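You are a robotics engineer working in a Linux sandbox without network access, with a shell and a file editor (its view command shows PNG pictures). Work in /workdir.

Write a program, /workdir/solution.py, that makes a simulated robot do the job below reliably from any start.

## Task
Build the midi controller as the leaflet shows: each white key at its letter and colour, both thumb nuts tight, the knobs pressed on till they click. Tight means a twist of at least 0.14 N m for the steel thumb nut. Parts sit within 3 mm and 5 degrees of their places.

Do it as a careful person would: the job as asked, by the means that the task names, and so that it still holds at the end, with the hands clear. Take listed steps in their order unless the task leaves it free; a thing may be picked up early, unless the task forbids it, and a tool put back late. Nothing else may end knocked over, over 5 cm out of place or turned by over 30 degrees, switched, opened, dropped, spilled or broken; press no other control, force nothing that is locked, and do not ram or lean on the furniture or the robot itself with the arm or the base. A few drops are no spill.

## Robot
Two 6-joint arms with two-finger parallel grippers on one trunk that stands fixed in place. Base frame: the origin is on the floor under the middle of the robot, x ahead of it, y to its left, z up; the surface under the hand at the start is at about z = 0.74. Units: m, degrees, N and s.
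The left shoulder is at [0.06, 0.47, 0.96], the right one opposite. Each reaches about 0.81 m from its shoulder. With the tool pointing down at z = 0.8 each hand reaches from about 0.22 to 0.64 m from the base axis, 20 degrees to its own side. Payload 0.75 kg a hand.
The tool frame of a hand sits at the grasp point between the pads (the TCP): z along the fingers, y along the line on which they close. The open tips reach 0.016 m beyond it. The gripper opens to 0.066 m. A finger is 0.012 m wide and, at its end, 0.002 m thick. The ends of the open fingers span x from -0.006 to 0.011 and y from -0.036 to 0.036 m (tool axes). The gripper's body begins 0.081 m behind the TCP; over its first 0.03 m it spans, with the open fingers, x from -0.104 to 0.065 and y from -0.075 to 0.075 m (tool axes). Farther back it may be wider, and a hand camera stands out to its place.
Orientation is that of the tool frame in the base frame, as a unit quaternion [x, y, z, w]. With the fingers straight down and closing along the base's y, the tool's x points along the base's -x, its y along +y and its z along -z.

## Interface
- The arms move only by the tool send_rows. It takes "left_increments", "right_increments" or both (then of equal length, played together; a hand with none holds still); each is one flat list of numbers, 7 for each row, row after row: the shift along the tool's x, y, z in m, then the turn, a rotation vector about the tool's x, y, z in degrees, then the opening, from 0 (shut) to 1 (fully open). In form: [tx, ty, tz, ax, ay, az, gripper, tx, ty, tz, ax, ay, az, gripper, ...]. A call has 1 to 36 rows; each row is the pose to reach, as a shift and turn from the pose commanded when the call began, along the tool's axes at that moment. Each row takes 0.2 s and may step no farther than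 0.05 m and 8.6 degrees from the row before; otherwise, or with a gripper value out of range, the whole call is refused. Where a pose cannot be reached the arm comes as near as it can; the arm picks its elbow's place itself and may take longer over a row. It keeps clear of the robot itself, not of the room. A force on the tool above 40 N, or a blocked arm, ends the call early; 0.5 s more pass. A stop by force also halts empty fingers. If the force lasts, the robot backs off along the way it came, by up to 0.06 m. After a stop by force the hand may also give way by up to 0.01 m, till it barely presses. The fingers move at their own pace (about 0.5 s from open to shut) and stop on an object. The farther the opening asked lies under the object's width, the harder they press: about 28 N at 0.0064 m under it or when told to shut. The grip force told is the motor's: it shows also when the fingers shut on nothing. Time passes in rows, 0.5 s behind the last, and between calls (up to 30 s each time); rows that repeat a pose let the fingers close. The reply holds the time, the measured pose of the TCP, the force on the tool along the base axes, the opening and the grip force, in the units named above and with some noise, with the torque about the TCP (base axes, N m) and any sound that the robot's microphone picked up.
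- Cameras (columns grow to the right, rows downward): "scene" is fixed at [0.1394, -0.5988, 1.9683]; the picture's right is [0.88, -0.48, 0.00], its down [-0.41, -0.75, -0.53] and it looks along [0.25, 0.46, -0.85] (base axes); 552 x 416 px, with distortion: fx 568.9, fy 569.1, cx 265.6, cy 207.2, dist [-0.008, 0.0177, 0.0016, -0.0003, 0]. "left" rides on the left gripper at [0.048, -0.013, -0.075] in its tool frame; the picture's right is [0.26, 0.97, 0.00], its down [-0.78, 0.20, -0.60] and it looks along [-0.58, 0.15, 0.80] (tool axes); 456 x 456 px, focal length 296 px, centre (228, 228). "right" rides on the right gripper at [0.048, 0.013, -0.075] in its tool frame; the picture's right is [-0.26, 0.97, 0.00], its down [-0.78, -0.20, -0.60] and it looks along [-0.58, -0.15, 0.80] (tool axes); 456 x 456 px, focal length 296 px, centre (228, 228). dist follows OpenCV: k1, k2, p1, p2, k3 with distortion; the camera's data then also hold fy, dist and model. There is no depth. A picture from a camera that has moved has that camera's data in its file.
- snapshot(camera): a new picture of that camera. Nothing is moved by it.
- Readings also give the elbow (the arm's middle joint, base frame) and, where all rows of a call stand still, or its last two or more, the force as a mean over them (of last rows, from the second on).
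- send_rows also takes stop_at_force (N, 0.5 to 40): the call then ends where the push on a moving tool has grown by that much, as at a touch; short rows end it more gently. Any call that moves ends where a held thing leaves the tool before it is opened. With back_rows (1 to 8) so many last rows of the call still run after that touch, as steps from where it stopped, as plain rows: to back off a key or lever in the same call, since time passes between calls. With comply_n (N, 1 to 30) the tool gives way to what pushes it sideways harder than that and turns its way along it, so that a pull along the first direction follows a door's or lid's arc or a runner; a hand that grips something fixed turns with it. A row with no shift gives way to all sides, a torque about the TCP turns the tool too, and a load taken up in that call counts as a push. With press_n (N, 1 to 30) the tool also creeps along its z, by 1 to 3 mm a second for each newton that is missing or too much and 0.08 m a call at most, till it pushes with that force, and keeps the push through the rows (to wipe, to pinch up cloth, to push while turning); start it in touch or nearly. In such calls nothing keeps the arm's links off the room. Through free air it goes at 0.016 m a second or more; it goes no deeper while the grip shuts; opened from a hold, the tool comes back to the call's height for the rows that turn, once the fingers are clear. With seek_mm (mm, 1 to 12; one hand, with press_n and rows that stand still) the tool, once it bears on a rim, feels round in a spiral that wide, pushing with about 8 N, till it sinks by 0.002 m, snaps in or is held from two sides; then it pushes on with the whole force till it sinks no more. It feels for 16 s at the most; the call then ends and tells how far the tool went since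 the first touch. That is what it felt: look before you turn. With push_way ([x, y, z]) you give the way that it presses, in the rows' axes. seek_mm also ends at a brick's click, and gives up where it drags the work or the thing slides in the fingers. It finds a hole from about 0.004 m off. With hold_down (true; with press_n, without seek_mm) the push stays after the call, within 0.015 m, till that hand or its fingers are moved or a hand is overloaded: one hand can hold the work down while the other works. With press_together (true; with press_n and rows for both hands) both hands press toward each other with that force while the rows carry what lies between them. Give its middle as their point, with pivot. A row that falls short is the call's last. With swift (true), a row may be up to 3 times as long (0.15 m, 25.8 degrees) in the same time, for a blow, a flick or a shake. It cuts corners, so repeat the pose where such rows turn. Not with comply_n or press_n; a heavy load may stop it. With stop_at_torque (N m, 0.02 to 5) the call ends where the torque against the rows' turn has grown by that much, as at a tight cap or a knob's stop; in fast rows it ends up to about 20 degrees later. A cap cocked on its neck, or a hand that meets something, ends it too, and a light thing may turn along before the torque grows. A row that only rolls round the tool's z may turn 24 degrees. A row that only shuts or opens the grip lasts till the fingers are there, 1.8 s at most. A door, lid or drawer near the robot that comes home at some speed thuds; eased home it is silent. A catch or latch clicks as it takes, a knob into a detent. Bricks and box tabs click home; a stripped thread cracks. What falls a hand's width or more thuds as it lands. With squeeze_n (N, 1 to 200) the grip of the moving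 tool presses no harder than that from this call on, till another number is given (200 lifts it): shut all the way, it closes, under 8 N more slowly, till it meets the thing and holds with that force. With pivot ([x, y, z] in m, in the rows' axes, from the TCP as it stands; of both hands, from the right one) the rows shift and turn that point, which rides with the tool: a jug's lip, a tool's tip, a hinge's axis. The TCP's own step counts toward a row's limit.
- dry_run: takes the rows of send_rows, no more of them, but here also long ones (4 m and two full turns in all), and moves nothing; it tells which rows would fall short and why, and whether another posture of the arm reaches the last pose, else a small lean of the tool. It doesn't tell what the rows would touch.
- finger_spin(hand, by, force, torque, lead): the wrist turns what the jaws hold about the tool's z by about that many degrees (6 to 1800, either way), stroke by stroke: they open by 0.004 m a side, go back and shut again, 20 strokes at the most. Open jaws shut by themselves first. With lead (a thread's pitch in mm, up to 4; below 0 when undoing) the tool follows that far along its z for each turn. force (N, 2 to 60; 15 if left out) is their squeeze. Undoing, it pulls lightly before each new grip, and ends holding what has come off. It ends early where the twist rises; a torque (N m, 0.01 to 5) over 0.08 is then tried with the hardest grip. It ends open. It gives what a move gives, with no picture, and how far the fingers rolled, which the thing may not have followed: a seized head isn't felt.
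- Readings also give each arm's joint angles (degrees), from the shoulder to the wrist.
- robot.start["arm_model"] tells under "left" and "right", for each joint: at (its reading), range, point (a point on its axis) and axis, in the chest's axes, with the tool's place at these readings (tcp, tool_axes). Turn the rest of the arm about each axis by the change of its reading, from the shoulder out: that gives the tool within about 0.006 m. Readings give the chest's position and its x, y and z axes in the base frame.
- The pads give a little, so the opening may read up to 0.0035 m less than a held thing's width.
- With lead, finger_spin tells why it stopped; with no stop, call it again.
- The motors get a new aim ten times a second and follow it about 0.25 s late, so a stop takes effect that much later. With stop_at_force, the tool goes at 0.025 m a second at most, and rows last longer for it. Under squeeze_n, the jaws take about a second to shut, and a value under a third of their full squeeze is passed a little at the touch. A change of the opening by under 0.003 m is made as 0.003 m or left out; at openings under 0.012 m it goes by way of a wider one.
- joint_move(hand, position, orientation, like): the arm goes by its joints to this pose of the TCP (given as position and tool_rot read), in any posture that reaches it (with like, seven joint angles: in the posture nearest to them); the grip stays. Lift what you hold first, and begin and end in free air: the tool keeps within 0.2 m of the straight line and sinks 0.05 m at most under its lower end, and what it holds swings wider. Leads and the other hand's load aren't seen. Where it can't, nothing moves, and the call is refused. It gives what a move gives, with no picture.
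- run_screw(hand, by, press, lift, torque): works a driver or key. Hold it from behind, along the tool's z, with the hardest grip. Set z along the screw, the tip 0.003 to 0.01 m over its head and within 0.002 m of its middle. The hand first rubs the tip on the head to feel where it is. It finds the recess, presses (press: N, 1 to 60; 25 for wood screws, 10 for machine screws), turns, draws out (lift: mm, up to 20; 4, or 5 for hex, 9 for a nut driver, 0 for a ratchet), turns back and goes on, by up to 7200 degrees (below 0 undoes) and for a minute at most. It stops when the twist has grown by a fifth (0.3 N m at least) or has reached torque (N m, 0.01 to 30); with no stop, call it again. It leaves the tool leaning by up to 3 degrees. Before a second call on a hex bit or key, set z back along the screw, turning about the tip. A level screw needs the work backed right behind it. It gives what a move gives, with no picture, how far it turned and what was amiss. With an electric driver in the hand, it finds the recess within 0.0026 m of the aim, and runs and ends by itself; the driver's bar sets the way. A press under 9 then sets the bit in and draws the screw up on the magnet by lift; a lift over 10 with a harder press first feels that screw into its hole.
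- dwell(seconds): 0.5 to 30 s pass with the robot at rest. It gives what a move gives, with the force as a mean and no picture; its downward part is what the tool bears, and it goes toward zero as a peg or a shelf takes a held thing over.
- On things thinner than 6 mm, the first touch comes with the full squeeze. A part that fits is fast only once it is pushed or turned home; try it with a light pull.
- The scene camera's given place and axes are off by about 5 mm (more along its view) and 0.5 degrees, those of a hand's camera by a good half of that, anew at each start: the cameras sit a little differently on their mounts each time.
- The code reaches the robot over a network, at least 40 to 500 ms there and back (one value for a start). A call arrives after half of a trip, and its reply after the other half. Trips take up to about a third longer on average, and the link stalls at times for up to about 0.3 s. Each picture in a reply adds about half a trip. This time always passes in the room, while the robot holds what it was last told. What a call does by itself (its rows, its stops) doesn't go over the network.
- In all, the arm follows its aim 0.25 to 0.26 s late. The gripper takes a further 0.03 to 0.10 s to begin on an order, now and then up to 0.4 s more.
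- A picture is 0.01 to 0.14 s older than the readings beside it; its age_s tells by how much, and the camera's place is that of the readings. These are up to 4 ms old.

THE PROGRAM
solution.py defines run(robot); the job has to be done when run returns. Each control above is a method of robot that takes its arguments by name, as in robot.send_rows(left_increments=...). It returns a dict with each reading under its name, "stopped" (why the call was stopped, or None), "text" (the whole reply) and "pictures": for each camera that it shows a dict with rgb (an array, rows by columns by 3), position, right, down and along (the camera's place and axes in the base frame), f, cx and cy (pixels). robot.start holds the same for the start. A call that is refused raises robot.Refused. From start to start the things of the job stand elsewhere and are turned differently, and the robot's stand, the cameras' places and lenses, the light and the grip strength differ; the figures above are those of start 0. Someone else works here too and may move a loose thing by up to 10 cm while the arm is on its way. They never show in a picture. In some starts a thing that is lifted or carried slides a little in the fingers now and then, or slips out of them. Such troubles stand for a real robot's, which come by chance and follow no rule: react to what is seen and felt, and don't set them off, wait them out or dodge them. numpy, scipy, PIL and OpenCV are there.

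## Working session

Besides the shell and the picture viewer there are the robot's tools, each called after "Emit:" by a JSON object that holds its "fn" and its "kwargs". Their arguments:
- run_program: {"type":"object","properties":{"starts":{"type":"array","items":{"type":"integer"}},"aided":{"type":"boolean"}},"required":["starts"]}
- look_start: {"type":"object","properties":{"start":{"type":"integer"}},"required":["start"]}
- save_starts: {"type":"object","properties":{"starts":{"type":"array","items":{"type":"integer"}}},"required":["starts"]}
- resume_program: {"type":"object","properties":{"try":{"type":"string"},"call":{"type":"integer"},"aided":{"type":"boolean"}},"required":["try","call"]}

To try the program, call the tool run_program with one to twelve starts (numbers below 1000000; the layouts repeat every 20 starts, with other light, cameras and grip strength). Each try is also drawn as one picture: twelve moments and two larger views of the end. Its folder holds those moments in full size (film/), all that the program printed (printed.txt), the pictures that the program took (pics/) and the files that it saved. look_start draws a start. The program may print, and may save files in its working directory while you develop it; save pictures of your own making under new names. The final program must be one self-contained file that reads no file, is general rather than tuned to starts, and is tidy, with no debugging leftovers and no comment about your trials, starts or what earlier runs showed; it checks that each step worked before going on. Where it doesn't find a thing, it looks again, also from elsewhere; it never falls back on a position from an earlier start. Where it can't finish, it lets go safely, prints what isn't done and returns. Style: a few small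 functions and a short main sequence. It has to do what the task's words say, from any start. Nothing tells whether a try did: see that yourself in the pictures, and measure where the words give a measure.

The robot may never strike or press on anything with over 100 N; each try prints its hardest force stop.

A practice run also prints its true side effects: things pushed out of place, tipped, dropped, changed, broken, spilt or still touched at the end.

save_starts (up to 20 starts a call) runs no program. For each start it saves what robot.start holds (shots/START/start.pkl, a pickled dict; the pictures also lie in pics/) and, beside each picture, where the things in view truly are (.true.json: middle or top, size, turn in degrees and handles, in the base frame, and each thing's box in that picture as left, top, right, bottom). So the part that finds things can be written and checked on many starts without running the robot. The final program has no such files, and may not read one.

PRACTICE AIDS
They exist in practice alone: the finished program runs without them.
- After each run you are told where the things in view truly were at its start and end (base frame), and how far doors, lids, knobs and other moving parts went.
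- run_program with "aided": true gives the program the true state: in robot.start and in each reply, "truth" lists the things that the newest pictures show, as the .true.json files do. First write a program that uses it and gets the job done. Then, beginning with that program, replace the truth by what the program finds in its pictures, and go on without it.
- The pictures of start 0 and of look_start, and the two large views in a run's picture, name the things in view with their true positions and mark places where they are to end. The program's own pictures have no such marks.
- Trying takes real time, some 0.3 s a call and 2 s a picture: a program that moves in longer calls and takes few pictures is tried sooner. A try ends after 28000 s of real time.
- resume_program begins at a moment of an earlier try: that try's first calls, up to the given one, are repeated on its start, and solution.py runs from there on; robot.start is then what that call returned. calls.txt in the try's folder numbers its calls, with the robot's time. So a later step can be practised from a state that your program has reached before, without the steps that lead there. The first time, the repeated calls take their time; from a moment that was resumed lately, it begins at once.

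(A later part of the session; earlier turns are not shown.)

```bash
cd /workdir; cat src/a_geometry.py src/b_vision.py src/c_kinematics.py
```

```text
"""Builds the MIDI controller from its kit. Lengths are in mm, angles in degrees, poses are 4x4 matrices."""
import contextlib
import functools
import itertools

import cv2
import numpy as np
from scipy.optimize import least_squares
from scipy.spatial import ConvexHull
from scipy.spatial.transform import Rotation

# ---------------------------------------------------------------- geometry


def pose(rot=None, at=(0, 0, 0)):
    T = np.eye(4)
    T[:3, 3] = at
    if rot is not None:
        T[:3, :3] = rot
    return T


def shift(x=0, y=0, z=0):
    return pose(at=(x, y, z))


def turn(axis, angle):
    i, j = {'x': (1, 2), 'y': (2, 0), 'z': (0, 1)}[axis]
    T = np.eye(4)
    T[i, i] = T[j, j] = np.cos(np.radians(angle))
    T[j, i] = np.sin(np.radians(angle))
    T[i, j] = -T[j, i]
    return T


def inv(T):
    return pose(T[:3, :3].T, -T[:3, :3].T @ T[:3, 3])


def apply(T, points):
    return np.asarray(points, float) @ T[:3, :3].T + T[:3, 3]


def step(x):
    """The pose for a shift and a rotation vector."""
    return pose(Rotation.from_rotvec(x[3:], degrees=True).as_matrix(), x[:3])


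def gap(A, B):
    """Shift and rotation vector that lead from A to B, in A's axes."""
    D = inv(A) @ B
    return np.r_[D[:3, 3], Rotation.from_matrix(D[:3, :3]).as_rotvec(degrees=True)]


def norm(v):
    return np.linalg.norm(v, axis=-1)


def unit(v):
    return np.asarray(v, float) / np.maximum(norm(v), 1e-9)[..., None]


def heading(T):
    return np.degrees(np.arctan2(T[1, 0], T[0, 0]))


def rect(x0, x1, y0, y1):
    return [(x0, y0), (x1, y0), (x1, y1), (x0, y1)]


def circle(x, y, radius, n=16):
    a = np.arange(n) * 2 * np.pi / n
    return np.c_[x + radius * np.cos(a), y + radius * np.sin(a)]


def lifted(outline, z):
    return np.c_[outline, np.full(len(outline), z)]


# ---------------------------------------------------------------- fitting models to pictures

FOCAL, CENTRE, SIZE = 295.9, 228.0, 456
FINGER = [[(7.3, 0, 16.5), (-2.8, 0, 16.5), (7.3, 1.5, 16.5), (20.6, 28.5, -45), (-24, 2, -45), (-24, 28, -45), (12, 5, -45)],
          [(27, 6, -45), (27.5, 24, -44.5), (32, 6, -53), (32, 24, -53), (-30, 2, -75), (-30, 60, -75), (20, 42, -45),
           (22, 6, -68), (22, 50, -68)]]


class Shape:
    """A rigid thing: convex blocks that hide what is behind them, and the edges that a camera sees of it.
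    From farther off than sharp, the edges' contrasts blur into each other."""

    def __init__(self, sharp=np.inf):
        self.blocks, self.corners, self.rods, self.sharp = [], [], [], sharp
        self.edges, self.skin = np.zeros((0, 12)), np.zeros((0, 3))

    def hull(self, corners):
        hull = ConvexHull(corners)
        self.corners.append(hull.points)
        self.blocks.append(np.unique(hull.equations.round(6), axis=0))
        pairs = {tuple(sorted(pair)) for face in hull.simplices for pair in itertools.combinations(face, 2)}
        lines = [np.linspace(a, b, 2 + int(norm(b - a) / 8)) for a, b in hull.points[np.array(list(pairs))]]
        self.skin = np.unique(np.vstack([self.skin, *lines]), axis=0)

    def block(self, outline, z0, z1):
        self.hull(np.r_[lifted(outline, z0), lifted(outline, z1)])

    def edge(self, a, b, contrast=(0, 0, 0), spacing=2.5, facing=(0, 0, 0)):
        """contrast: the colour on the left of a -> b less the one on its right; zero takes any edge.
        With facing, the edge counts only when it is seen from that side or from below."""
        a, b = np.array(a, float), np.array(b, float)
        n = max(1, int(norm(b - a) / spacing))
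        along = (np.arange(n)[:, None] + 1) / (n + 1)
        self.edges = np.r_[self.edges, np.c_[a + along * (b - a), np.tile(np.r_[unit(b - a), unit(contrast), facing], (n, 1))]]

    def loop(self, outline, z, contrast=(0, 0, 0), spacing=2.5):
        corners = lifted(outline, z)
        for a, b in zip(corners, np.roll(corners, -1, 0)):
            self.edge(a, b, contrast, spacing)

    def walls(self, outline, z0, z1, spacing=4):
        """The foot and the upright edges of a prism."""
        corners = lifted(outline, z0)
        for a, b in zip(corners, np.roll(corners, -1, 0)):
            self.edge(a, b, spacing=spacing, facing=np.cross(unit(b - a), (0, 0, 1)) - (0, 0, 0.25))
            if len(corners) < 10:
                self.edge(a, a + (0, 0, z1 - z0))

    def drum(self, radius, z0, z1, x=0, y=0):
        self.block(circle(x, y, radius), z0, z1)
        self.loop(circle(x, y, radius + 0.1, 24), z1)
        self.walls(circle(x, y, radius + 0.1, 24), z0, z1)
        self.rods.append((x, y, radius, z0, z1))

    def join(self, other, T, edges):
        for corners in other.corners:
            self.hull(apply(T, corners))
        place, direction, contrast, facing = np.hsplit(other.edges[:None if edges else 0], 4)
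        self.edges = np.r_[self.edges, np.c_[apply(T, place), direction @ T[:3, :3].T, contrast, facing @ T[:3, :3].T]]

    def outline(self, eye):
        """Edge samples (place, direction, contrast) as they are seen from eye, with the flanks of round rods."""
        rows = [self.edges[(((eye - self.edges[:, :3]) * self.edges[:, 9:]).sum(1) >= 0) | (eye[2] < 0), :9]]
        for x, y, radius, z0, z1 in self.rods:
            to = eye[:2] - (x, y)
            if norm(to) > 2 * radius:
                z = np.arange(z0 + 1, z1 - 0.5, 1.5)
                for s in (-1, 1):
                    a = np.arctan2(to[1], to[0]) + s * np.arccos(radius / norm(to))
                    row = np.tile(np.r_[x + radius * np.cos(a), y + radius * np.sin(a), 0, 0, 0, s, 0, 0, 0], (len(z), 1))
                    row[:, 2] = z
                    rows.append(row)
        rows = np.vstack(rows)
        ray = unit(eye - rows[:, :3])
        rows[abs(ray[:, 2]) < 0.2, 6:] = 0
        return rows[abs((ray * rows[:, 3:6]).sum(1)) < 0.93]

    def contains(self, points, swell=0):
        return np.any([(points @ planes[:, :3].T + planes[:, 3]).max(1) < swell for planes in self.blocks], axis=0)

    def touches(self, other, T, margin):
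        """Whether the other shape, standing at T in this one's frame, comes within margin."""
        for a, points in ((self, apply(T, other.skin)), (other, apply(inv(T), self.skin))):
            points = points[((points > a.skin.min(0) - margin) & (points < a.skin.max(0) + margin)).all(1)]
            if len(points) and a.contains(points, margin).any():
                return True
        return False

    def hides(self, eye, points, swell=-0.15):
        hidden = np.zeros(len(points), bool)
        for planes in self.blocks:
            near = planes[:, :3] @ eye + planes[:, 3] - swell
            far = points @ planes[:, :3].T + planes[:, 3] - swell
            cut = near / np.where(abs(near - far) < 1e-9, 1e-9, near - far)
            enter = np.where(near > 0, np.where(far < 0, cut, 2), 0).max(1)
            leave = np.where((near <= 0) & (far > 0), cut, 1).min(1)
            hidden |= enter < leave
        return hidden


def pixel(points):
    return CENTRE + FOCAL * points[..., :2] / np.maximum(points[..., 2:], 1)


def finger_mask(mount, opening, margin):
    mask = np.zeros((SIZE, SIZE), np.uint8)
    for piece, s in itertools.product(FINGER, (-1, 1)):
        corners = (np.array(piece) + (0, opening / 2, 0)) * (1, s, 1)
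        cv2.fillConvexPoly(mask, cv2.convexHull(pixel(apply(inv(mount), corners)).round().astype(np.int32)), 1)
    return cv2.dilate(mask, cv2.getStructuringElement(cv2.MORPH_ELLIPSE, (2 * margin + 1,) * 2)) > 0


class View:
    """A picture with the camera's pose and the pixels that the fingers cover."""

    def __init__(self, rgb, camera, covered):
        self.rgb, self.camera, self.covered = rgb.astype(np.float32), camera, covered
        self.smooth, self.tints = cv2.GaussianBlur(self.rgb, (0, 0), 0.7), None

    def colours(self, uv, image=None):
        flat = np.ascontiguousarray(uv.reshape(len(uv), -1, 2), np.float32)
        found = cv2.remap(self.smooth if image is None else image, flat, None, cv2.INTER_LINEAR, borderMode=cv2.BORDER_REPLICATE)
        return found.reshape(uv.shape[:-1] + (-1,))

    def shows(self, points, others=()):
        """Which of these points (base frame) are in the picture, clear of the fingers and of other things."""
        local = apply(inv(self.camera), points)
        uv = pixel(local)
        ok = (local[:, 2] > 20) & (abs(uv - CENTRE).max(1) < CENTRE - 4)
        ok[ok] = ~self.covered[tuple(uv[ok].round().astype(int).T[::-1])]
        for shape, T in others:
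            ok[ok] = ~shape.hides(apply(inv(T), self.camera[:3, 3]), apply(inv(T), points[ok]), 1.0)
        return ok

    def edges(self, shape, T, others=()):
        """The shape's edge samples that should be visible when it stands at T."""
        eye = apply(inv(T), self.camera[:3, 3])
        rows = shape.outline(eye)
        rows[:, 6:] *= T[2, 2] > 0.6 and norm(eye) < shape.sharp
        rows = rows[self.shows(apply(T, rows[:, :3]), others)]
        return rows[~shape.hides(eye, rows[:, :3])]

    def project(self, rows, T):
        """Pixels of edge samples, their normals toward the edge's left, and how the pixels move with a step of T."""
        M = inv(self.camera) @ T
        local = apply(M, rows[:, :3])
        uv = pixel(local)
        slope = np.concatenate([np.broadcast_to(np.eye(2), (len(rows), 2, 2)), -(local[:, :2] / local[:, 2:])[..., None]], 2)
        slope = slope @ M[:3, :3] * (FOCAL / local[:, 2, None, None])
        tangent = unit(np.einsum('nij,nj->ni', slope, rows[:, 3:6]))
        motion = np.concatenate([slope, np.cross(rows[:, None, :3], slope) * np.pi / 180], 2)
        return uv, tangent[:, ::-1] * (1, -1), motion


def strength(change, level, contrast):
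    """How well a change of colour across an edge matches the expected contrast, from 0 to 1."""
    size = np.where(contrast.any(-1), (change * contrast).sum(-1), norm(change))
    return np.maximum(size, 0) / (level + 30)


def edge_candidates(view, uv, normal, contrast, reach):
    """Offsets and weights of the colour steps within reach pixels to both sides of each edge sample."""
    s = np.arange(-reach - 2, reach + 3.0)
    line = uv[:, None] + s[:, None] * normal[:, None]
    profile = sum(view.colours(line + k * normal[:, None, ::-1] * (1, -1)) for k in (-1.5, 0, 1.5)) / 3
    change = (profile[:, 2:] - profile[:, :-2]) / 2
    size = strength(change, 0, contrast[:, None])
    a, b, c = size[:, :-2], size[:, 1:-1], size[:, 2:]
    offset = s[2:-2] + np.clip((c - a) / (2 * np.maximum(2 * b - a - c, 1e-6)), -0.5, 0.5)
    b = b * 30 / (profile[:, 2:-2].mean(2) + 30)
    return offset, ((size[:, 1:-1] >= a) & (size[:, 1:-1] > c)) * b ** 2 / (b ** 2 + 0.05 ** 2)


def balance(rows):
    """Weights for edge samples under which a long thing's few cross edges count as much as its sides."""
    across = abs(rows[:, 4]) > 0.75
    weight = 1 / np.maximum(np.where(across, across.sum(), (~across).sum()), 6)
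    return weight / weight.sum()


def slide(view, shape, T, span, swing, others=()):
    """Coarse search: the shift within span and the turn within swing, both level, at which most edges match."""
    rows = view.edges(shape, T, others)
    if len(rows) < 10:
        return T
    across = abs(rows[:, 4]) > 0.75
    rows = np.vstack([some[::1 + len(some) // 90] for some in (rows[across], rows[~across])])
    uv, normal, motion = view.project(rows, T)
    level = T[:3, :3].T
    scale = [norm(motion[:, :, :3] @ level[:, 0]).mean(), norm(motion[:, :, 3:] @ level[:, 2]).max()]
    pitch = max(2.0, span * scale[0] / 10)
    blurred = cv2.GaussianBlur(view.rgb, (0, 0), 0.6 * pitch)
    table = np.dstack([np.gradient(blurred, axis=1) * pitch, np.gradient(blurred, axis=0) * pitch, blurred.mean(2)])
    table[view.covered, :6] = 0
    grid = [np.linspace(-r, r, 2 * int(np.ceil(r * k / pitch)) + 1) for r, k in ((span, scale[0]), (swing, scale[1] / 1.5))]
    best = (-1, None)
    for angle in grid[1]:
        moves = np.array([np.r_[level @ (x, y, 0), level[:, 2] * angle] for x in grid[0] for y in grid[0]])
        at = np.clip(uv + np.einsum('nij,kj->kni', motion, moves), 0, SIZE - 1).round().astype(int)
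        found = table[at[..., 1], at[..., 0]]
        size = strength(found[..., :3] * normal[:, :1] + found[..., 3:6] * normal[:, 1:], found[..., 6], rows[:, 6:])
        score = size / (size + 0.15) @ balance(rows)
        if score.max() > best[0]:
            best = (score.max(), moves[score.argmax()])
    return T @ step(best[1])


class Fit:
    """A fitted pose, the share and number of edge samples that agree with it, and its information matrix."""

    def __init__(self, T, share=0.0, count=0, info=np.zeros((6, 6))):
        self.T, self.share, self.count, self.info, self.score = T, share, count, info, 0.0


def edge_terms(view, shape, T, others, reach):
    rows = view.edges(shape, T, others)
    if not len(rows):
        return rows, np.zeros((0, 6)), *np.zeros((2, 0, 2 * reach + 3))
    uv, normal, motion = view.project(rows, T)
    return rows, np.einsum('ni,nij->nj', normal, motion), *edge_candidates(view, uv, normal, rows[:, 6:], reach + 1)


def fit(views, shape, T, prior, spread, others=(), reaches=(8, 4, 2), pivot=np.eye(4)):
    """Moves T till the shape's edges lie on those of the pictures; spread tells how far it may stray from prior,
    along and about the axes of pivot, a pose in the shape's frame."""
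    loose = np.array([gap(pivot, step(0.01 * x) @ pivot) * 100 for x in np.eye(6)]) / spread
    hold = loose @ loose.T
    for reach in reaches:
        rows, J, offset, weight = map(np.vstack, zip(*[edge_terms(view, shape, T, others, reach) for view in views]))
        if len(J) < 8:
            return Fit(T)
        x, start, each = np.zeros(6), gap(prior, T), np.arange(len(J))
        for width in reach * np.array([0.8, 0.6, 0.45, 0.35]):
            miss = offset - (J @ x)[:, None]
            match = weight / (1 + (miss / width) ** 2) ** 2
            pick = match.argmax(1)
            w = match[each, pick] * 0.25
            info = J.T @ (J * w[:, None])
            x = np.linalg.solve(info + hold, J.T @ (w * offset[each, pick]) - hold @ start)
        T = T @ step(x)
    agree = (weight * (abs(offset - (J @ x)[:, None]) < 1.2)).max(1)
    return Fit(T, agree @ balance(rows), agree.sum(), info)


# ---------------------------------------------------------------- arm kinematics

SIGN = {'left': -1, 'right': 1}
UPPER, FORE, HAND, CRANK = 305.86, 300.0, 199.64, 11.227
DOWN = turn('y', 180)


def shoulder(side):
    return np.array([60.0, -470.0 * SIGN[side], 960.0])


def joint_frames(side, q):
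    """The frames behind each of the six joints; the last one is the tool's."""
    s = SIGN[side]
    links = (pose(at=shoulder(side)) @ turn('z', s * q[0]), turn('y', q[1] + CRANK), shift(z=UPPER) @ turn('y', q[2] - CRANK),
             shift(z=FORE) @ turn('z', s * q[3]), turn('y', q[4]), turn('z', s * q[5]) @ shift(z=HAND))
    return list(itertools.accumulate(links, np.matmul))


def forward(side, q):
    return joint_frames(side, q)[-1]


def stretch(side, T):
    return norm(T[:3, 3] - HAND * T[:3, 2] - shoulder(side))


def inverse(side, T):
    wrist = T[:3, 3] - HAND * T[:3, 2] - shoulder(side)
    d = np.clip(norm(wrist), 50, UPPER + FORE - 0.5)
    bend = np.degrees(np.arccos((d * d - UPPER ** 2 - FORE ** 2) / (2 * UPPER * FORE)))
    up = np.degrees(np.arctan2(norm(wrist[:2]), wrist[2]) - np.arccos((d * d + UPPER ** 2 - FORE ** 2) / (2 * UPPER * d)))
    azimuth = np.degrees(np.arctan2(wrist[1], wrist[0]))
    R = inv(turn('z', azimuth) @ turn('y', up + bend)) @ T
    a, b, c = np.degrees([np.arctan2(R[1, 2], R[0, 2]), np.arccos(np.clip(R[2, 2], -1, 1)), np.arctan2(R[2, 1], -R[2, 0])])
    s = SIGN[side]
    return np.array([s * azimuth, up - CRANK, bend + CRANK, s * a, b, s * c])
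```

```bash
cd /workdir; cat src/d_kit.py src/e_arm.py
```

```text
# ---------------------------------------------------------------- the kit
# A part's origin is the middle of its underside, x runs along it. The case's x runs from its letters to its hinge pins.

MAT_Z, TABLE_Z = 749.0, 740.0
BRIGHT, DARK, RED = (1, 1, 1), (-1, -1, -1), (1, -0.5, -0.5)
PITCH, HINGE_X, HOLE_X, KEY_BED, HINGE_TIP = 23.5, 59.55, 61.95, 19.5, 39.0
STUD_X, STUD_Y, STUD_TIP, CHEEK_TOP = 55.55, 106.5, 60.0, 39.5
# letter: label colour, the label's hue against the mat, and the two sides of the key's shank
WHITE_KEYS = {'C': ((200, 50, 50), (1.10, 0.02), -1.65, 11.05), 'D': ((235, 130, 45), (0.62, -0.28), -6.33, 6.33),
              'E': ((235, 200, 55), (0.27, -0.80), -11.05, 1.65), 'F': ((80, 170, 70), (-0.40, -0.42), -0.95, 11.05),
              'G': ((50, 165, 165), (-0.52, 0.12), -4.34, 7.67), 'A': ((60, 100, 190), (-0.20, 0.56), -7.67, 4.34),
              'B': ((150, 70, 185), (0.52, 0.70), -11.05, 0.95), 'high C': ((230, 100, 150), (0.64, 0.28), -11.05, 11.05)}
BLACK_KEYS = {'C#': 72.83, 'D#': 44.65, 'F#': 3.36, 'G#': -23.5, 'A#': -50.36}
SHAFTS, SHAFT_Y, RAIL_TOP, SHAFT_TIP, KNOB_TOP = {'orange': -66.3, 'green': -26.3}, 2.2, 9.5, 23.0, 17.0


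def label_y(letter):
    return (3.5 - list(WHITE_KEYS).index(letter)) * PITCH


def case_shape():
    s = Shape()
    for side in (-1, 1):
        s.block(rect(-87.1, 78.05, 95.2 * side, 117.8 * side), 0, 38.9)
        s.block(circle(STUD_X, STUD_Y * side, 2.5, 6), 38, STUD_TIP)
        top = lifted([(-87.1, 95.4 * side), (-87.1, 117.65 * side), (78.05, 117.65 * side), (78.05, 95.4 * side)][::-side], 38.9)
        for i in range(4):
            s.edge(top[i], top[(i + 1) % 4], (1, -0.8, -0.2) if i < 3 else (1, 0, -0.5), 4)
    for x0, x1, z, contrast in ((-60.35, -48.5, 19.55, RED), (2.55, 12.45, 19.55, RED), (51.6, 67.2, 19.4, BRIGHT)):
        s.block(rect(x0, x1, -94.45, 94.45), 0, z)
        s.loop(rect(x0, x1, -94.45, 94.45), z, contrast)
    for x0, x1, z in ((69.3, 78.5, 38.7), (-87.4, -74.9, 19.0), (-87, 78, 9.0), (-36, -34.1, 12.8), (-10.9, -9, 12.8)):
        s.block(rect(x0, x1, -94.45, 94.45), 0, z)
    for letter, (colour, _, _, _) in WHITE_KEYS.items():
        s.loop(rect(-85.65, -75.65, label_y(letter) - 6, label_y(letter) + 6), 19.0, np.array(colour) - 0.7 * np.mean(colour))
    return s


def white_key_shape(letter):
    colour, _, y0, y1 = WHITE_KEYS[letter]
    s = Shape()
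    s.block(rect(-69.9, -25.1, -11.05, 11.05), 0, 15)
    s.block(rect(-30, 69.9, y0, y1), 0, 15)
    outline = list(dict.fromkeys([(-69.9, -11.05), (-25.1, -11.05), (-25.1, y0), (69.9, y0), (69.9, y1), (-25.1, y1), (-25.1, 11.05), (-69.9, 11.05)]))
    top = lifted(outline, 15)
    for a, b in zip(top, np.roll(top, -1, 0)):
        s.edge(a, b, BRIGHT, 2.5 if a[1] == b[1] else 1.5)
    s.walls(outline, 0, 15, 6)
    s.loop(rect(-63, -53, -6, 6), 15, np.array(colour) - 230, 2)
    s.loop(circle(HOLE_X, (y0 + y1) / 2, 2.58, 12), 15, DARK)
    return s


def black_key_shape():
    s = Shape(sharp=220)
    s.block(rect(-46.8, 46.8, -5.8, 5.8), 0, 14.8)
    s.hull(np.r_[lifted(rect(-45.3, 8.8, -4.9, 4.9), 10), lifted(rect(-45.3, 8.8, -4.9, 4.9), 24), lifted(rect(-44.3, 8, -4.25, 4.25), 24.7)])
    s.loop(rect(-46.8, 46.8, -5.8, 5.8), 14.8, spacing=3)
    s.loop(rect(-44.3, 8, -4.25, 4.25), 24.7, BRIGHT, 2)
    s.loop(rect(-45.4, 9, -5.1, 5.1), 24, DARK, 3)
    s.walls(rect(-46.8, 46.8, -5.8, 5.8), 0, 14.8)
    s.loop(circle(38.9, 0, 2.58, 12), 14.8, DARK)
    return s


def strip_shape():
    s = Shape()
    s.block(rect(-94, 94, -10, 10), 0, 2.6)
    s.block(rect(-92, 92, -7, 7), 1, 5.5)
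    s.loop(rect(-94, 94, -10, 10), 2.6, (-1, 0.6, -0.4), 3)
    s.loop(rect(-92, 92, -7, 7), 5.5, (1, -0.3, 0.7), 3)
    for x in np.arange(-6, 7) * 14.1:
        s.hull(np.r_[lifted(circle(x, 0, 5.2, 6), 5.4), lifted(circle(x, 0, 3.7, 6), 8.7)])
        s.loop(circle(x, 0, 3.85, 10), 8.75, BRIGHT)
    return s


def rail_shape():
    s = Shape()
    s.block(rect(-118, 118, -23, 23), 0, RAIL_TOP)
    s.loop(rect(-118, 118, -23, 23), RAIL_TOP, (-1, 0, 1))
    s.walls(rect(-118, 118, -23, 23), 0, RAIL_TOP, 8)
    s.loop(rect(12.25, 78.35, -4.2, 15.85), RAIL_TOP, spacing=1.5)
    for x in (-STUD_Y, STUD_Y):
        s.loop(circle(x, 0, 3.28, 14), RAIL_TOP, DARK)
    for x in SHAFTS.values():
        s.block(circle(x, SHAFT_Y, 2.76, 8), RAIL_TOP - 1, SHAFT_TIP)
        s.loop(circle(x, SHAFT_Y, 2.76, 8), SHAFT_TIP - 0.3)
    return s


def round_shape(drums, holes):
    s = Shape()
    for radius, z0, z1 in drums:
        s.drum(radius, z0, z1)
    for z in holes:
        s.loop(circle(0, 0, 3.1, 16), z, DARK)
    return s


def pin_shape(radius, chamfer, length):
    """A stud or shaft with its tip at the origin."""
    s = Shape()
    s.block(circle(0, 0, radius), -length, -chamfer)
    s.loop(circle(0, 0, radius - chamfer, 16), 0, BRIGHT)
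    s.walls(circle(0, 0, radius + 0.05, 16), -length, 0)
    s.rods.append((0, 0, radius, -length, -chamfer))
    return s


@functools.cache
def assembly(parts):
    """The case with these parts in their seats."""
    s = case_shape()
    for part in parts:
        s.join(part.shape, part.seat, edges=part.kind != 'strip')  # the strip has too much play to tell where the case is
    return s


CASE, BAR = case_shape(), turn('z', 90) @ shift(0, 81.15, 12)
PINS = {'nut': pin_shape(2.5, 0.85, 11), 'knob': pin_shape(2.9, 0.65, 11)}
# The ways that a long (False) or a round (True) part can lie, each with its odds.
RESTS = {False: [([np.eye(4)], 1), ([turn('x', 22), turn('x', -22)], 0.95), ([turn('x', a) for a in (90, -90, 180)], 0.75)],
         True: [([np.eye(4)], 1.2), ([turn('x', 180)] + [turn('z', a) @ turn('y', 90) for a in range(0, 180, 30)], 1.1)]}


class Grip:
    """The tool in the frame of a part that lies turned by rest: closing along y on width, pitched toward +x,
    the fingers' lowest corners at the height of tips."""

    def __init__(self, tips, width, pitch, flip, cost=0.0, rest=np.eye(4)):
        lean = shift(z=5 * abs(np.sin(np.radians(pitch)))) @ turn('y', -pitch)
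        self.T = inv(rest) @ shift(*tips) @ lean @ turn('z', 180 * flip) @ DOWN @ shift(-2.4, 0, -16.5)
        self.width, self.cost, self.upright = width, cost + (pitch / 35) ** 2, rest[2, 2] > 0.9
        self.pitch, self.flip, self.tips = pitch, flip, tips  # DEV


def odd_grips(shape, rests, places):
    """Grips for a thing that has toppled over, at these shares of its length."""
    grips = []
    for rest, place in itertools.product(rests, places):
        skin = apply(rest, shape.skin)
        x = skin[:, 0].min() + place * np.ptp(skin[:, 0])
        near = skin[abs(skin[:, 0] - x) < 7]
        low, high = near.min(0), near.max(0)
        tips = (x, (low[1] + high[1]) / 2, max(low[2] + 3, high[2] - 14))
        grips += [Grip(tips, high[1] - low[1], pitch, flip, 2, rest) for pitch in range(-40, 41, 20) for flip in (0, 1)]
    return grips


class Part:
    """seat is the part's place in the case and T where it is now, if that is known. holes go over pins that begin entry above the
    seat, and it may be let go up to drop above it. Each of sites is a place to grip: the fingertips, the width and a cost."""

    def __init__(self, name, kind, shape, colour, seat, holes, entry, drop, sites):
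        self.name, self.kind, self.shape, self.colour, self.seat = name, kind, shape, colour, seat
        self.holes, self.entry, self.drop = lifted(holes, 0), entry, drop
        self.round, self.proud = kind in ('nut', 'knob'), {'nut': 5.2, 'knob': 1.5}.get(kind, 0)
        self.turns = [turn('z', angle) for angle in range(0, 360, 15 if self.round else 360)]
        if self.round:  # best held so that the camera looks straight down on the pin
            self.grips = [Grip(np.add(tips, (pitch / 14, 0, 0)), width, pitch, flip, abs(pitch + (22, -22)[flip]) / 25)
                          for tips, width, _ in sites for pitch in range(0, 51, 5) for flip in (0, 1)]
            self.grips += odd_grips(shape, [turn('y', 90), turn('x', 180)], [0.55])
        else:
            self.grips = [Grip(tips, width, pitch, flip, cost + 0.3 * (1 - flip))
                          for tips, width, cost in sites for pitch in range(-48, 49, 6) for flip in (0, 1)]
            for grip in self.grips:  # a camera low over the part sees little and may touch it
                grip.cost += max(0, 62 - apply(grip.T, (48, 0, -75))[2]) / 12
            self.grips += odd_grips(shape, [turn('x', angle) for angle in (90, -90, 180)], [0.2, 0.5, 0.8])
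        self.corners = np.vstack(shape.corners)
        self.middle = (self.corners.min(0) + self.corners.max(0)) / 2
        spots = np.random.default_rng(0).uniform(self.corners.min(0) - 5, self.corners.max(0) + 5, (3000, 3))
        self.inside, self.halo = spots[shape.contains(spots, -1.2)][:120], spots[shape.contains(spots, 5) & ~shape.contains(spots, 2.5)][:300]
        self.T, self.seated, self.fast = None, False, not self.round

    def shun(self, grip, cost):
        """Adds to the cost of all grips near this one."""
        for other in self.grips:
            other.cost += cost * (norm(other.T[:3, 3] - grip.T[:3, 3]) < 8 and other.T[:3, 2] @ grip.T[:3, 2] > 0.9)


def white_key(letter):
    _, _, y0, y1 = WHITE_KEYS[letter]
    sites = [((x, 0, 9.5), 22.1, cost) for x, cost in ((-60, 0.4), (-48, 0.1), (-35, 0))]
    sites += [((x, (y0 + y1) / 2, 9.5), y1 - y0, cost) for x, cost in ((-12, 0.1), (15, 0.2), (45, 0.5))]
    return Part(letter + ' key', 'white', white_key_shape(letter), 'white', shift(HINGE_X - HOLE_X, label_y(letter), KEY_BED),
                [(HOLE_X, (y0 + y1) / 2), (-20, 0)], HINGE_TIP - KEY_BED, 12, sites)


def kit():
    """The parts in the leaflet's order."""
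    across = turn('z', -90)
    rail = shift(STUD_X, 0, CHEEK_TOP) @ across
    parts = [Part('contact strip', 'strip', strip_shape(), 'strip', shift(-22.5, 0, 10.7) @ across, [(-60, 0), (60, 0), (0, 0)], CHEEK_TOP - 10.7, 4,
                  [((x, 0, 1.3), 20, (x / 50) ** 2) for x in range(-60, 61, 20)] + [((x, 0, 4.5), 15, 5) for x in (-40, 0, 40)])]
    parts += [white_key(letter) for letter in WHITE_KEYS]
    parts += [Part(name + ' key', 'black', black_key_shape(), 'black', shift(HINGE_X - 38.9, y, KEY_BED), [(38.9, 0), (-30, 0)], HINGE_TIP - KEY_BED, 4,
                   [((x, 0, 17.5), 9.8, cost) for x, cost in ((-36, 2.4), (-20, 0.1), (-3, 0))] + [((25, 0, 5), 11.6, 0.3)])
              for name, y in BLACK_KEYS.items()]
    parts += [Part('control rail', 'rail', rail_shape(), 'blue', rail, [(-STUD_Y, 0), (STUD_Y, 0), (0, 0)], STUD_TIP - CHEEK_TOP, 6,
                   [((x, 0, 2), 46, (x / 45) ** 2) for x in range(-75, 76, 15)])]
    parts += [Part(side + ' thumb nut', 'nut', round_shape([(7, 0, 5), (10, 5, 16)], (0, 16)), 'steel', rail @ shift(STUD_Y * SIGN[side], 0, RAIL_TOP),
                   [(0, 0)], STUD_TIP - CHEEK_TOP - RAIL_TOP, 4, [((0, 0, 5), 20, 0)]) for side in SIGN]
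    parts += [Part(colour + ' knob', 'knob', round_shape([(9, 0, KNOB_TOP)], (0,)), colour, rail @ shift(x, SHAFT_Y, RAIL_TOP + 2.5),
                   [(0, 0)], SHAFT_TIP - RAIL_TOP - 2.5, 4, [((0, 0, 5), 18, 0)]) for colour, x in SHAFTS.items()]
    return parts


# ---------------------------------------------------------------- the arms

# How far the joints' zero points, the camera's mount and the arm's base may be from their nominal values.
ERROR_SPREAD = np.array([0.01, 1, 1, 4, 2, 3, 2, 2, 5, 0.3, 0.3, 0.3, 30, 30, 2, 0.5, 0.5, 6])
JOINT_LOW, JOINT_HIGH = np.array([-120, -60, -30, -85, 8, -170]), np.array([120, 100, 150, 85, 118, 170])
FULL_OPENING, FULL_STRETCH = 66.0, 601.0
STIFFNESS = np.array([1.4, 1.4, 1.4, 2.5, 2.5, 2.5])  # N m for each degree that a joint is off its aim


class Stuck(Exception):
    """The job cannot go on."""


class Mishap(Exception):
    """A step did not go as planned."""


def vector(values):
    return [float(v) for v in np.ravel(values)]


def reading_pose(reply, side):
    return pose(Rotation.from_quat(reply[side + '_tool_rot']).as_matrix(), np.array(reply[side + '_position']) * 1000)


def camera_pose(picture):
    axes = np.array([picture['right'], picture['down'], picture['along']]).T
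    return pose(Rotation.from_matrix(axes).as_matrix(), np.array(picture['position']) * 1000)


def friction(q):
    """Where the joints come to rest against their aims: a droop under gravity, give or take the friction."""
    out = (UPPER * np.sin(np.radians(q[1] + CRANK)) + FORE * np.sin(np.radians(q[1] + q[2]))) / 580
    return np.array([0, 1.35 * out, 0.4, 0, 0, 0]), np.array([0.3, 0.3 + 0.5 * out, 0.35, 0.1, 0.1, 0.25])


class Arm:
    """One arm. Poses are true ones: the readings are corrected by what calibration has found."""

    def __init__(self, robot, side):
        self.robot, self.side = robot, side
        self.nominal_mount = shift(48.2, 12.75 * SIGN[side], -74.6) @ turn('z', 14.85 * SIGN[side] - 90) @ turn('x', 36.68) @ turn('z', 180)
        self.base, self.mount, self.zero = self.corrections(np.zeros(18))
        self.calibrated, self.mat_colour, self.camera_biases = False, np.array([85.0, 90.0, 73.0]), []
        self.grip, self.parked, self.clicked = FULL_OPENING, False, False
        self.held = self.gripped = self.in_hand = self.width = None
        self.note(robot.start, lost=True)

    def corrections(self, error):
        at = pose(at=shoulder(self.side))
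        return at @ step(error[12:]) @ inv(at), self.nominal_mount @ step(error[6:12]), error[:6]

    def note(self, reply, lost=False):
        self.reply, read = reply, reading_pose(reply, self.side)
        self.q = inverse(self.side, read)
        self.opening = reply[self.side + '_gripper_width'] * 1000
        self.force = np.array(reply[self.side + '_contact_force'])
        self.clicked |= any(sound in reply['text'] for sound in ('snap', 'click'))
        trace(self, 'reply', self.q)  # DEV
        if lost or reply.get('stopped'):
            self.commanded, self.planned, self.synced = read, self.q, False
        if reply.get('stopped') and not lost:
            raise Mishap(reply['stopped'])

    def tool(self, q=None):
        return self.base @ forward(self.side, (self.q if q is None else q) + self.zero)

    def joints(self, T):
        return inverse(self.side, inv(self.base) @ T) - self.zero

    def reaches(self, T, spare=0):
        q = self.joints(T)
        return stretch(self.side, inv(self.base) @ T) < FULL_STRETCH - spare and (q > JOINT_LOW).all() and (q < JOINT_HIGH).all() and self.free(T)

    def free(self, T):
        """Whether the hand at T keeps off the robot's trunk."""
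        T = inv(self.base) @ T
        return T[0, 3] > 400 or not TRUNK.contains(apply(T, hand_shape(30).skin), 12).any()

    def send(self, aims):
        """Plays joint aims as rows."""
        for k in range(0, len(aims), 16):
            poses = [forward(self.side, q) for q in aims[k:k + 16]]
            rows = [np.r_[gap(self.commanded, T) / (1000, 1000, 1000, 1, 1, 1), min(1, self.grip / FULL_OPENING)] for T in poses]
            try:
                reply = self.robot.send_rows(**{self.side + '_increments': vector(rows)})
            except self.robot.Refused as refusal:
                self.note(self.reply, lost=True)
                raise Mishap(str(refusal)) from refusal
            self.commanded = poses[-1]
            self.note(reply)

    def aim(self, q):
        """The aim that brings the joints to q from where they were last headed, against droop and friction."""
        droop, drag = friction(q)
        moved = q - self.planned
        self.planned = q
        aim = q - droop + drag * np.sign(moved) * (abs(moved) > 0.02)
        aim[2] = max(aim[2], CRANK + 9)
        return aim

    def follow(self, path, rest=0):
        """Goes through the joint positions of path, in rows short enough for the robot, and stands for rest rows."""
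        aims, last = [], inverse(self.side, self.commanded)
        for q in path:
            aim = self.aim(q)
            d = gap(forward(self.side, last), forward(self.side, last + (aim - last) / 10)) * 10
            n = int(max(norm(d[:3]) / 42, norm(d[3:]) / 7.8)) + 1
            aims += [last + (aim - last) * (i + 1) / n for i in range(n)]
            last = aim
        self.send(aims + [last] * rest)

        self.grip = opening
        self.follow([], rest=3)

    def glide(self, T):
        """One joint move to T, which is steadier than rows and makes the commanded pose known again.
        Close to the other arm it may be refused, and rows have to do."""
        headed, aim = self.planned, forward(self.side, self.aim(self.joints(T)))
        try:
            reply = self.robot.joint_move(hand=self.side, position=vector(aim[:3, 3] / 1000), like=self.reply[self.side + '_joint angles'],
                                          orientation=vector(Rotation.from_matrix(aim[:3, :3]).as_quat()))
        except self.robot.Refused:
            log('  refused')  # DEV
            self.planned = headed
            self.follow([self.joints(T)], rest=2)
        else:
            self.commanded, self.synced = aim, True
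            self.note(reply)

    def settle(self, goal, points, tolerance):
        """Comes down on goal from a short run-up till these points of the tool are over their places. Returns the aim for that."""
        aim = goal
        for attempt in range(12):
            self.glide(self.tool(self.joints(shift(z=12) @ aim) + (0.6, 0, 0, 0, 0, 0)))
            self.glide(aim)
            self.note(self.robot.dwell(seconds=0.5))  # the joints creep on for a moment
            miss = apply(self.tool(), points) - apply(goal, points)
            if norm(miss * (1, 1, 0.3)).max() < tolerance * (1 + attempt / 10):
                break
            aim = aim @ step(gap(self.tool(), goal) * (0.5 if attempt else 0.9))
        log('settle', attempt, miss.ravel())  # DEV
        return shift(z=-miss[:, 2].mean()) @ aim

    def line(self, goal, stride=15, start=None):
        start = self.tool(self.planned) if start is None else start
        d = gap(start, goal)
        n = int(max(norm(d[:3]) / stride, norm(d[3:]) / 6)) + 1
        return [self.joints(start @ step(d * (i + 1) / n)) for i in range(n)]

    def raised(self, T, floor):
        """T, lifted till the hand and what it holds are above floor, and drawn in if that is out of reach."""
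        points = HAND_POINTS if self.held is None else np.r_[HAND_POINTS, apply(self.in_hand, self.held.corners)]
        T = shift(z=max(0, floor - apply(T, points)[:, 2].min())) @ T
        inward = unit((shoulder(self.side) - T[:3, 3] + HAND * T[:3, 2]) * (1, 1, 0))
        return pose(at=inward * 1.1 * max(0, stretch(self.side, inv(self.base) @ T) - FULL_STRETCH)) @ T

    def travel(self, goal, floor=MAT_Z + 85):
        """Goes up, over at a height that clears the kit, and down to goal."""
        self.parked = False
        if not self.synced:
            self.follow(self.line(self.raised(self.tool(), floor), 30))
            self.glide(self.tool(self.planned))
        start, end = self.raised(self.tool(self.planned), floor), self.raised(goal, floor)
        a, b = self.joints(start), self.joints(end)
        n = int(abs((b - a) / (3.5, 4, 5, 7, 7, 7.3)).max()) + 1
        over = [self.joints(self.raised(self.tool(a + (b - a) * (i + 1) / n), floor)) for i in range(n)]
        self.follow(self.line(start, 30) + over + self.line(goal, 25, end), rest=2)

    def rise(self, height):
        self.follow(self.line(shift(z=height) @ self.tool(), 8, self.tool()))

    def push(self, T, force):
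        """Aims so far beyond T that the soft joints press straight down there with this force."""
        q = self.joints(T)
        levers = np.array([self.tool(q + dq)[2, 3] - T[2, 3] for dq in np.eye(6)]) * 0.18 / np.pi
        self.follow(np.linspace(self.planned, q - force * levers / STIFFNESS, 4)[1:], rest=2)

    def take(self, part, in_hand):
        self.held, self.width, self.gripped, self.in_hand, self.clicked = part, self.opening, in_hand, in_hand, False

    def empty(self):
        """Whether the fingers have lost what they held."""
        return abs(self.opening - self.width) > 3.6

    def park(self):
        if not self.parked:
            self.travel(shift(230, -430 * SIGN[self.side], 930) @ DOWN, MAT_Z + 120)
        self.parked = True

    def look(self):
        picture = self.robot.snapshot(camera=self.side)['pictures'][self.side]
        if not self.calibrated:
            self.camera_biases.append((camera_pose(picture) - reading_pose(self.reply, self.side) @ self.nominal_mount)[:3, 3])
        q = inverse(self.side, pose(at=-np.median(self.camera_biases, 0)) @ camera_pose(picture) @ inv(self.nominal_mount))
        view = View(picture['rgb'], self.tool(q) @ self.mount, finger_mask(self.mount, self.opening, 6 if self.calibrated else 14))
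        view.q, view.tool, view.arm = q, self.tool(q), self
        trace(self, 'look', q)  # DEV
        return view


@functools.cache
def hand_shape(opening):
    s = Shape()
    for side in (-1, 1):
        def slab(x0, x1, thickness, z):
            return lifted(rect(x0, x1, side * opening / 2, side * (opening / 2 + thickness)), z)
        s.hull(np.r_[slab(-2.8, 7.5, 2, 16.5), slab(-24, 20.6, 28, -45)])
        s.hull(np.r_[slab(-24, 28, 28, -45), slab(-32, 32, 42, -81)])
    s.block(rect(-104, 65, -75, 75), -130, -81)
    s.block(rect(30, 68, -35, 35), -90, -73)
    return s


def trunk_shape():
    s = Shape()
    s.block(rect(0, 172, -700, 700), 700, 832)
    for side in SIGN:
        s.block(circle(*shoulder(side)[:2], 112, 8), 830, 870)
    return s


TRUNK = trunk_shape()
HAND_POINTS = np.array([(x, y, -81) for x in (-104, 65) for y in (-75, 75)] + [(x, y, 16) for x in (-3, 8) for y in (-35, 35)])


def viewpoints(arm, target, distance, floor, rolls=range(0, 360, 30)):
    """Poses that show target where the fingers leave the picture free, each with its look's slant from the vertical."""
    ray = arm.mount[:3, :3] @ unit((0, -0.3, 1))
    upright = pose(Rotation.align_vectors([(0, 0, 1)], [ray])[0].as_matrix()) @ pose(at=-arm.mount[:3, 3] - distance * ray)
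    found = []
    for slant, azimuth in [(0, 0)] + list(itertools.product((10, 20, 30, 40, 50), range(0, 360, 20))):
        lean = pose(at=target) @ turn('z', azimuth) @ turn('y', slant) @ turn('z', -azimuth)
        for roll in rolls:
            T = lean @ turn('z', roll) @ DOWN @ upright
            if apply(T, HAND_POINTS)[:, 2].min() > floor and arm.reaches(T, 11):
                found.append((slant, T))
    return found
```

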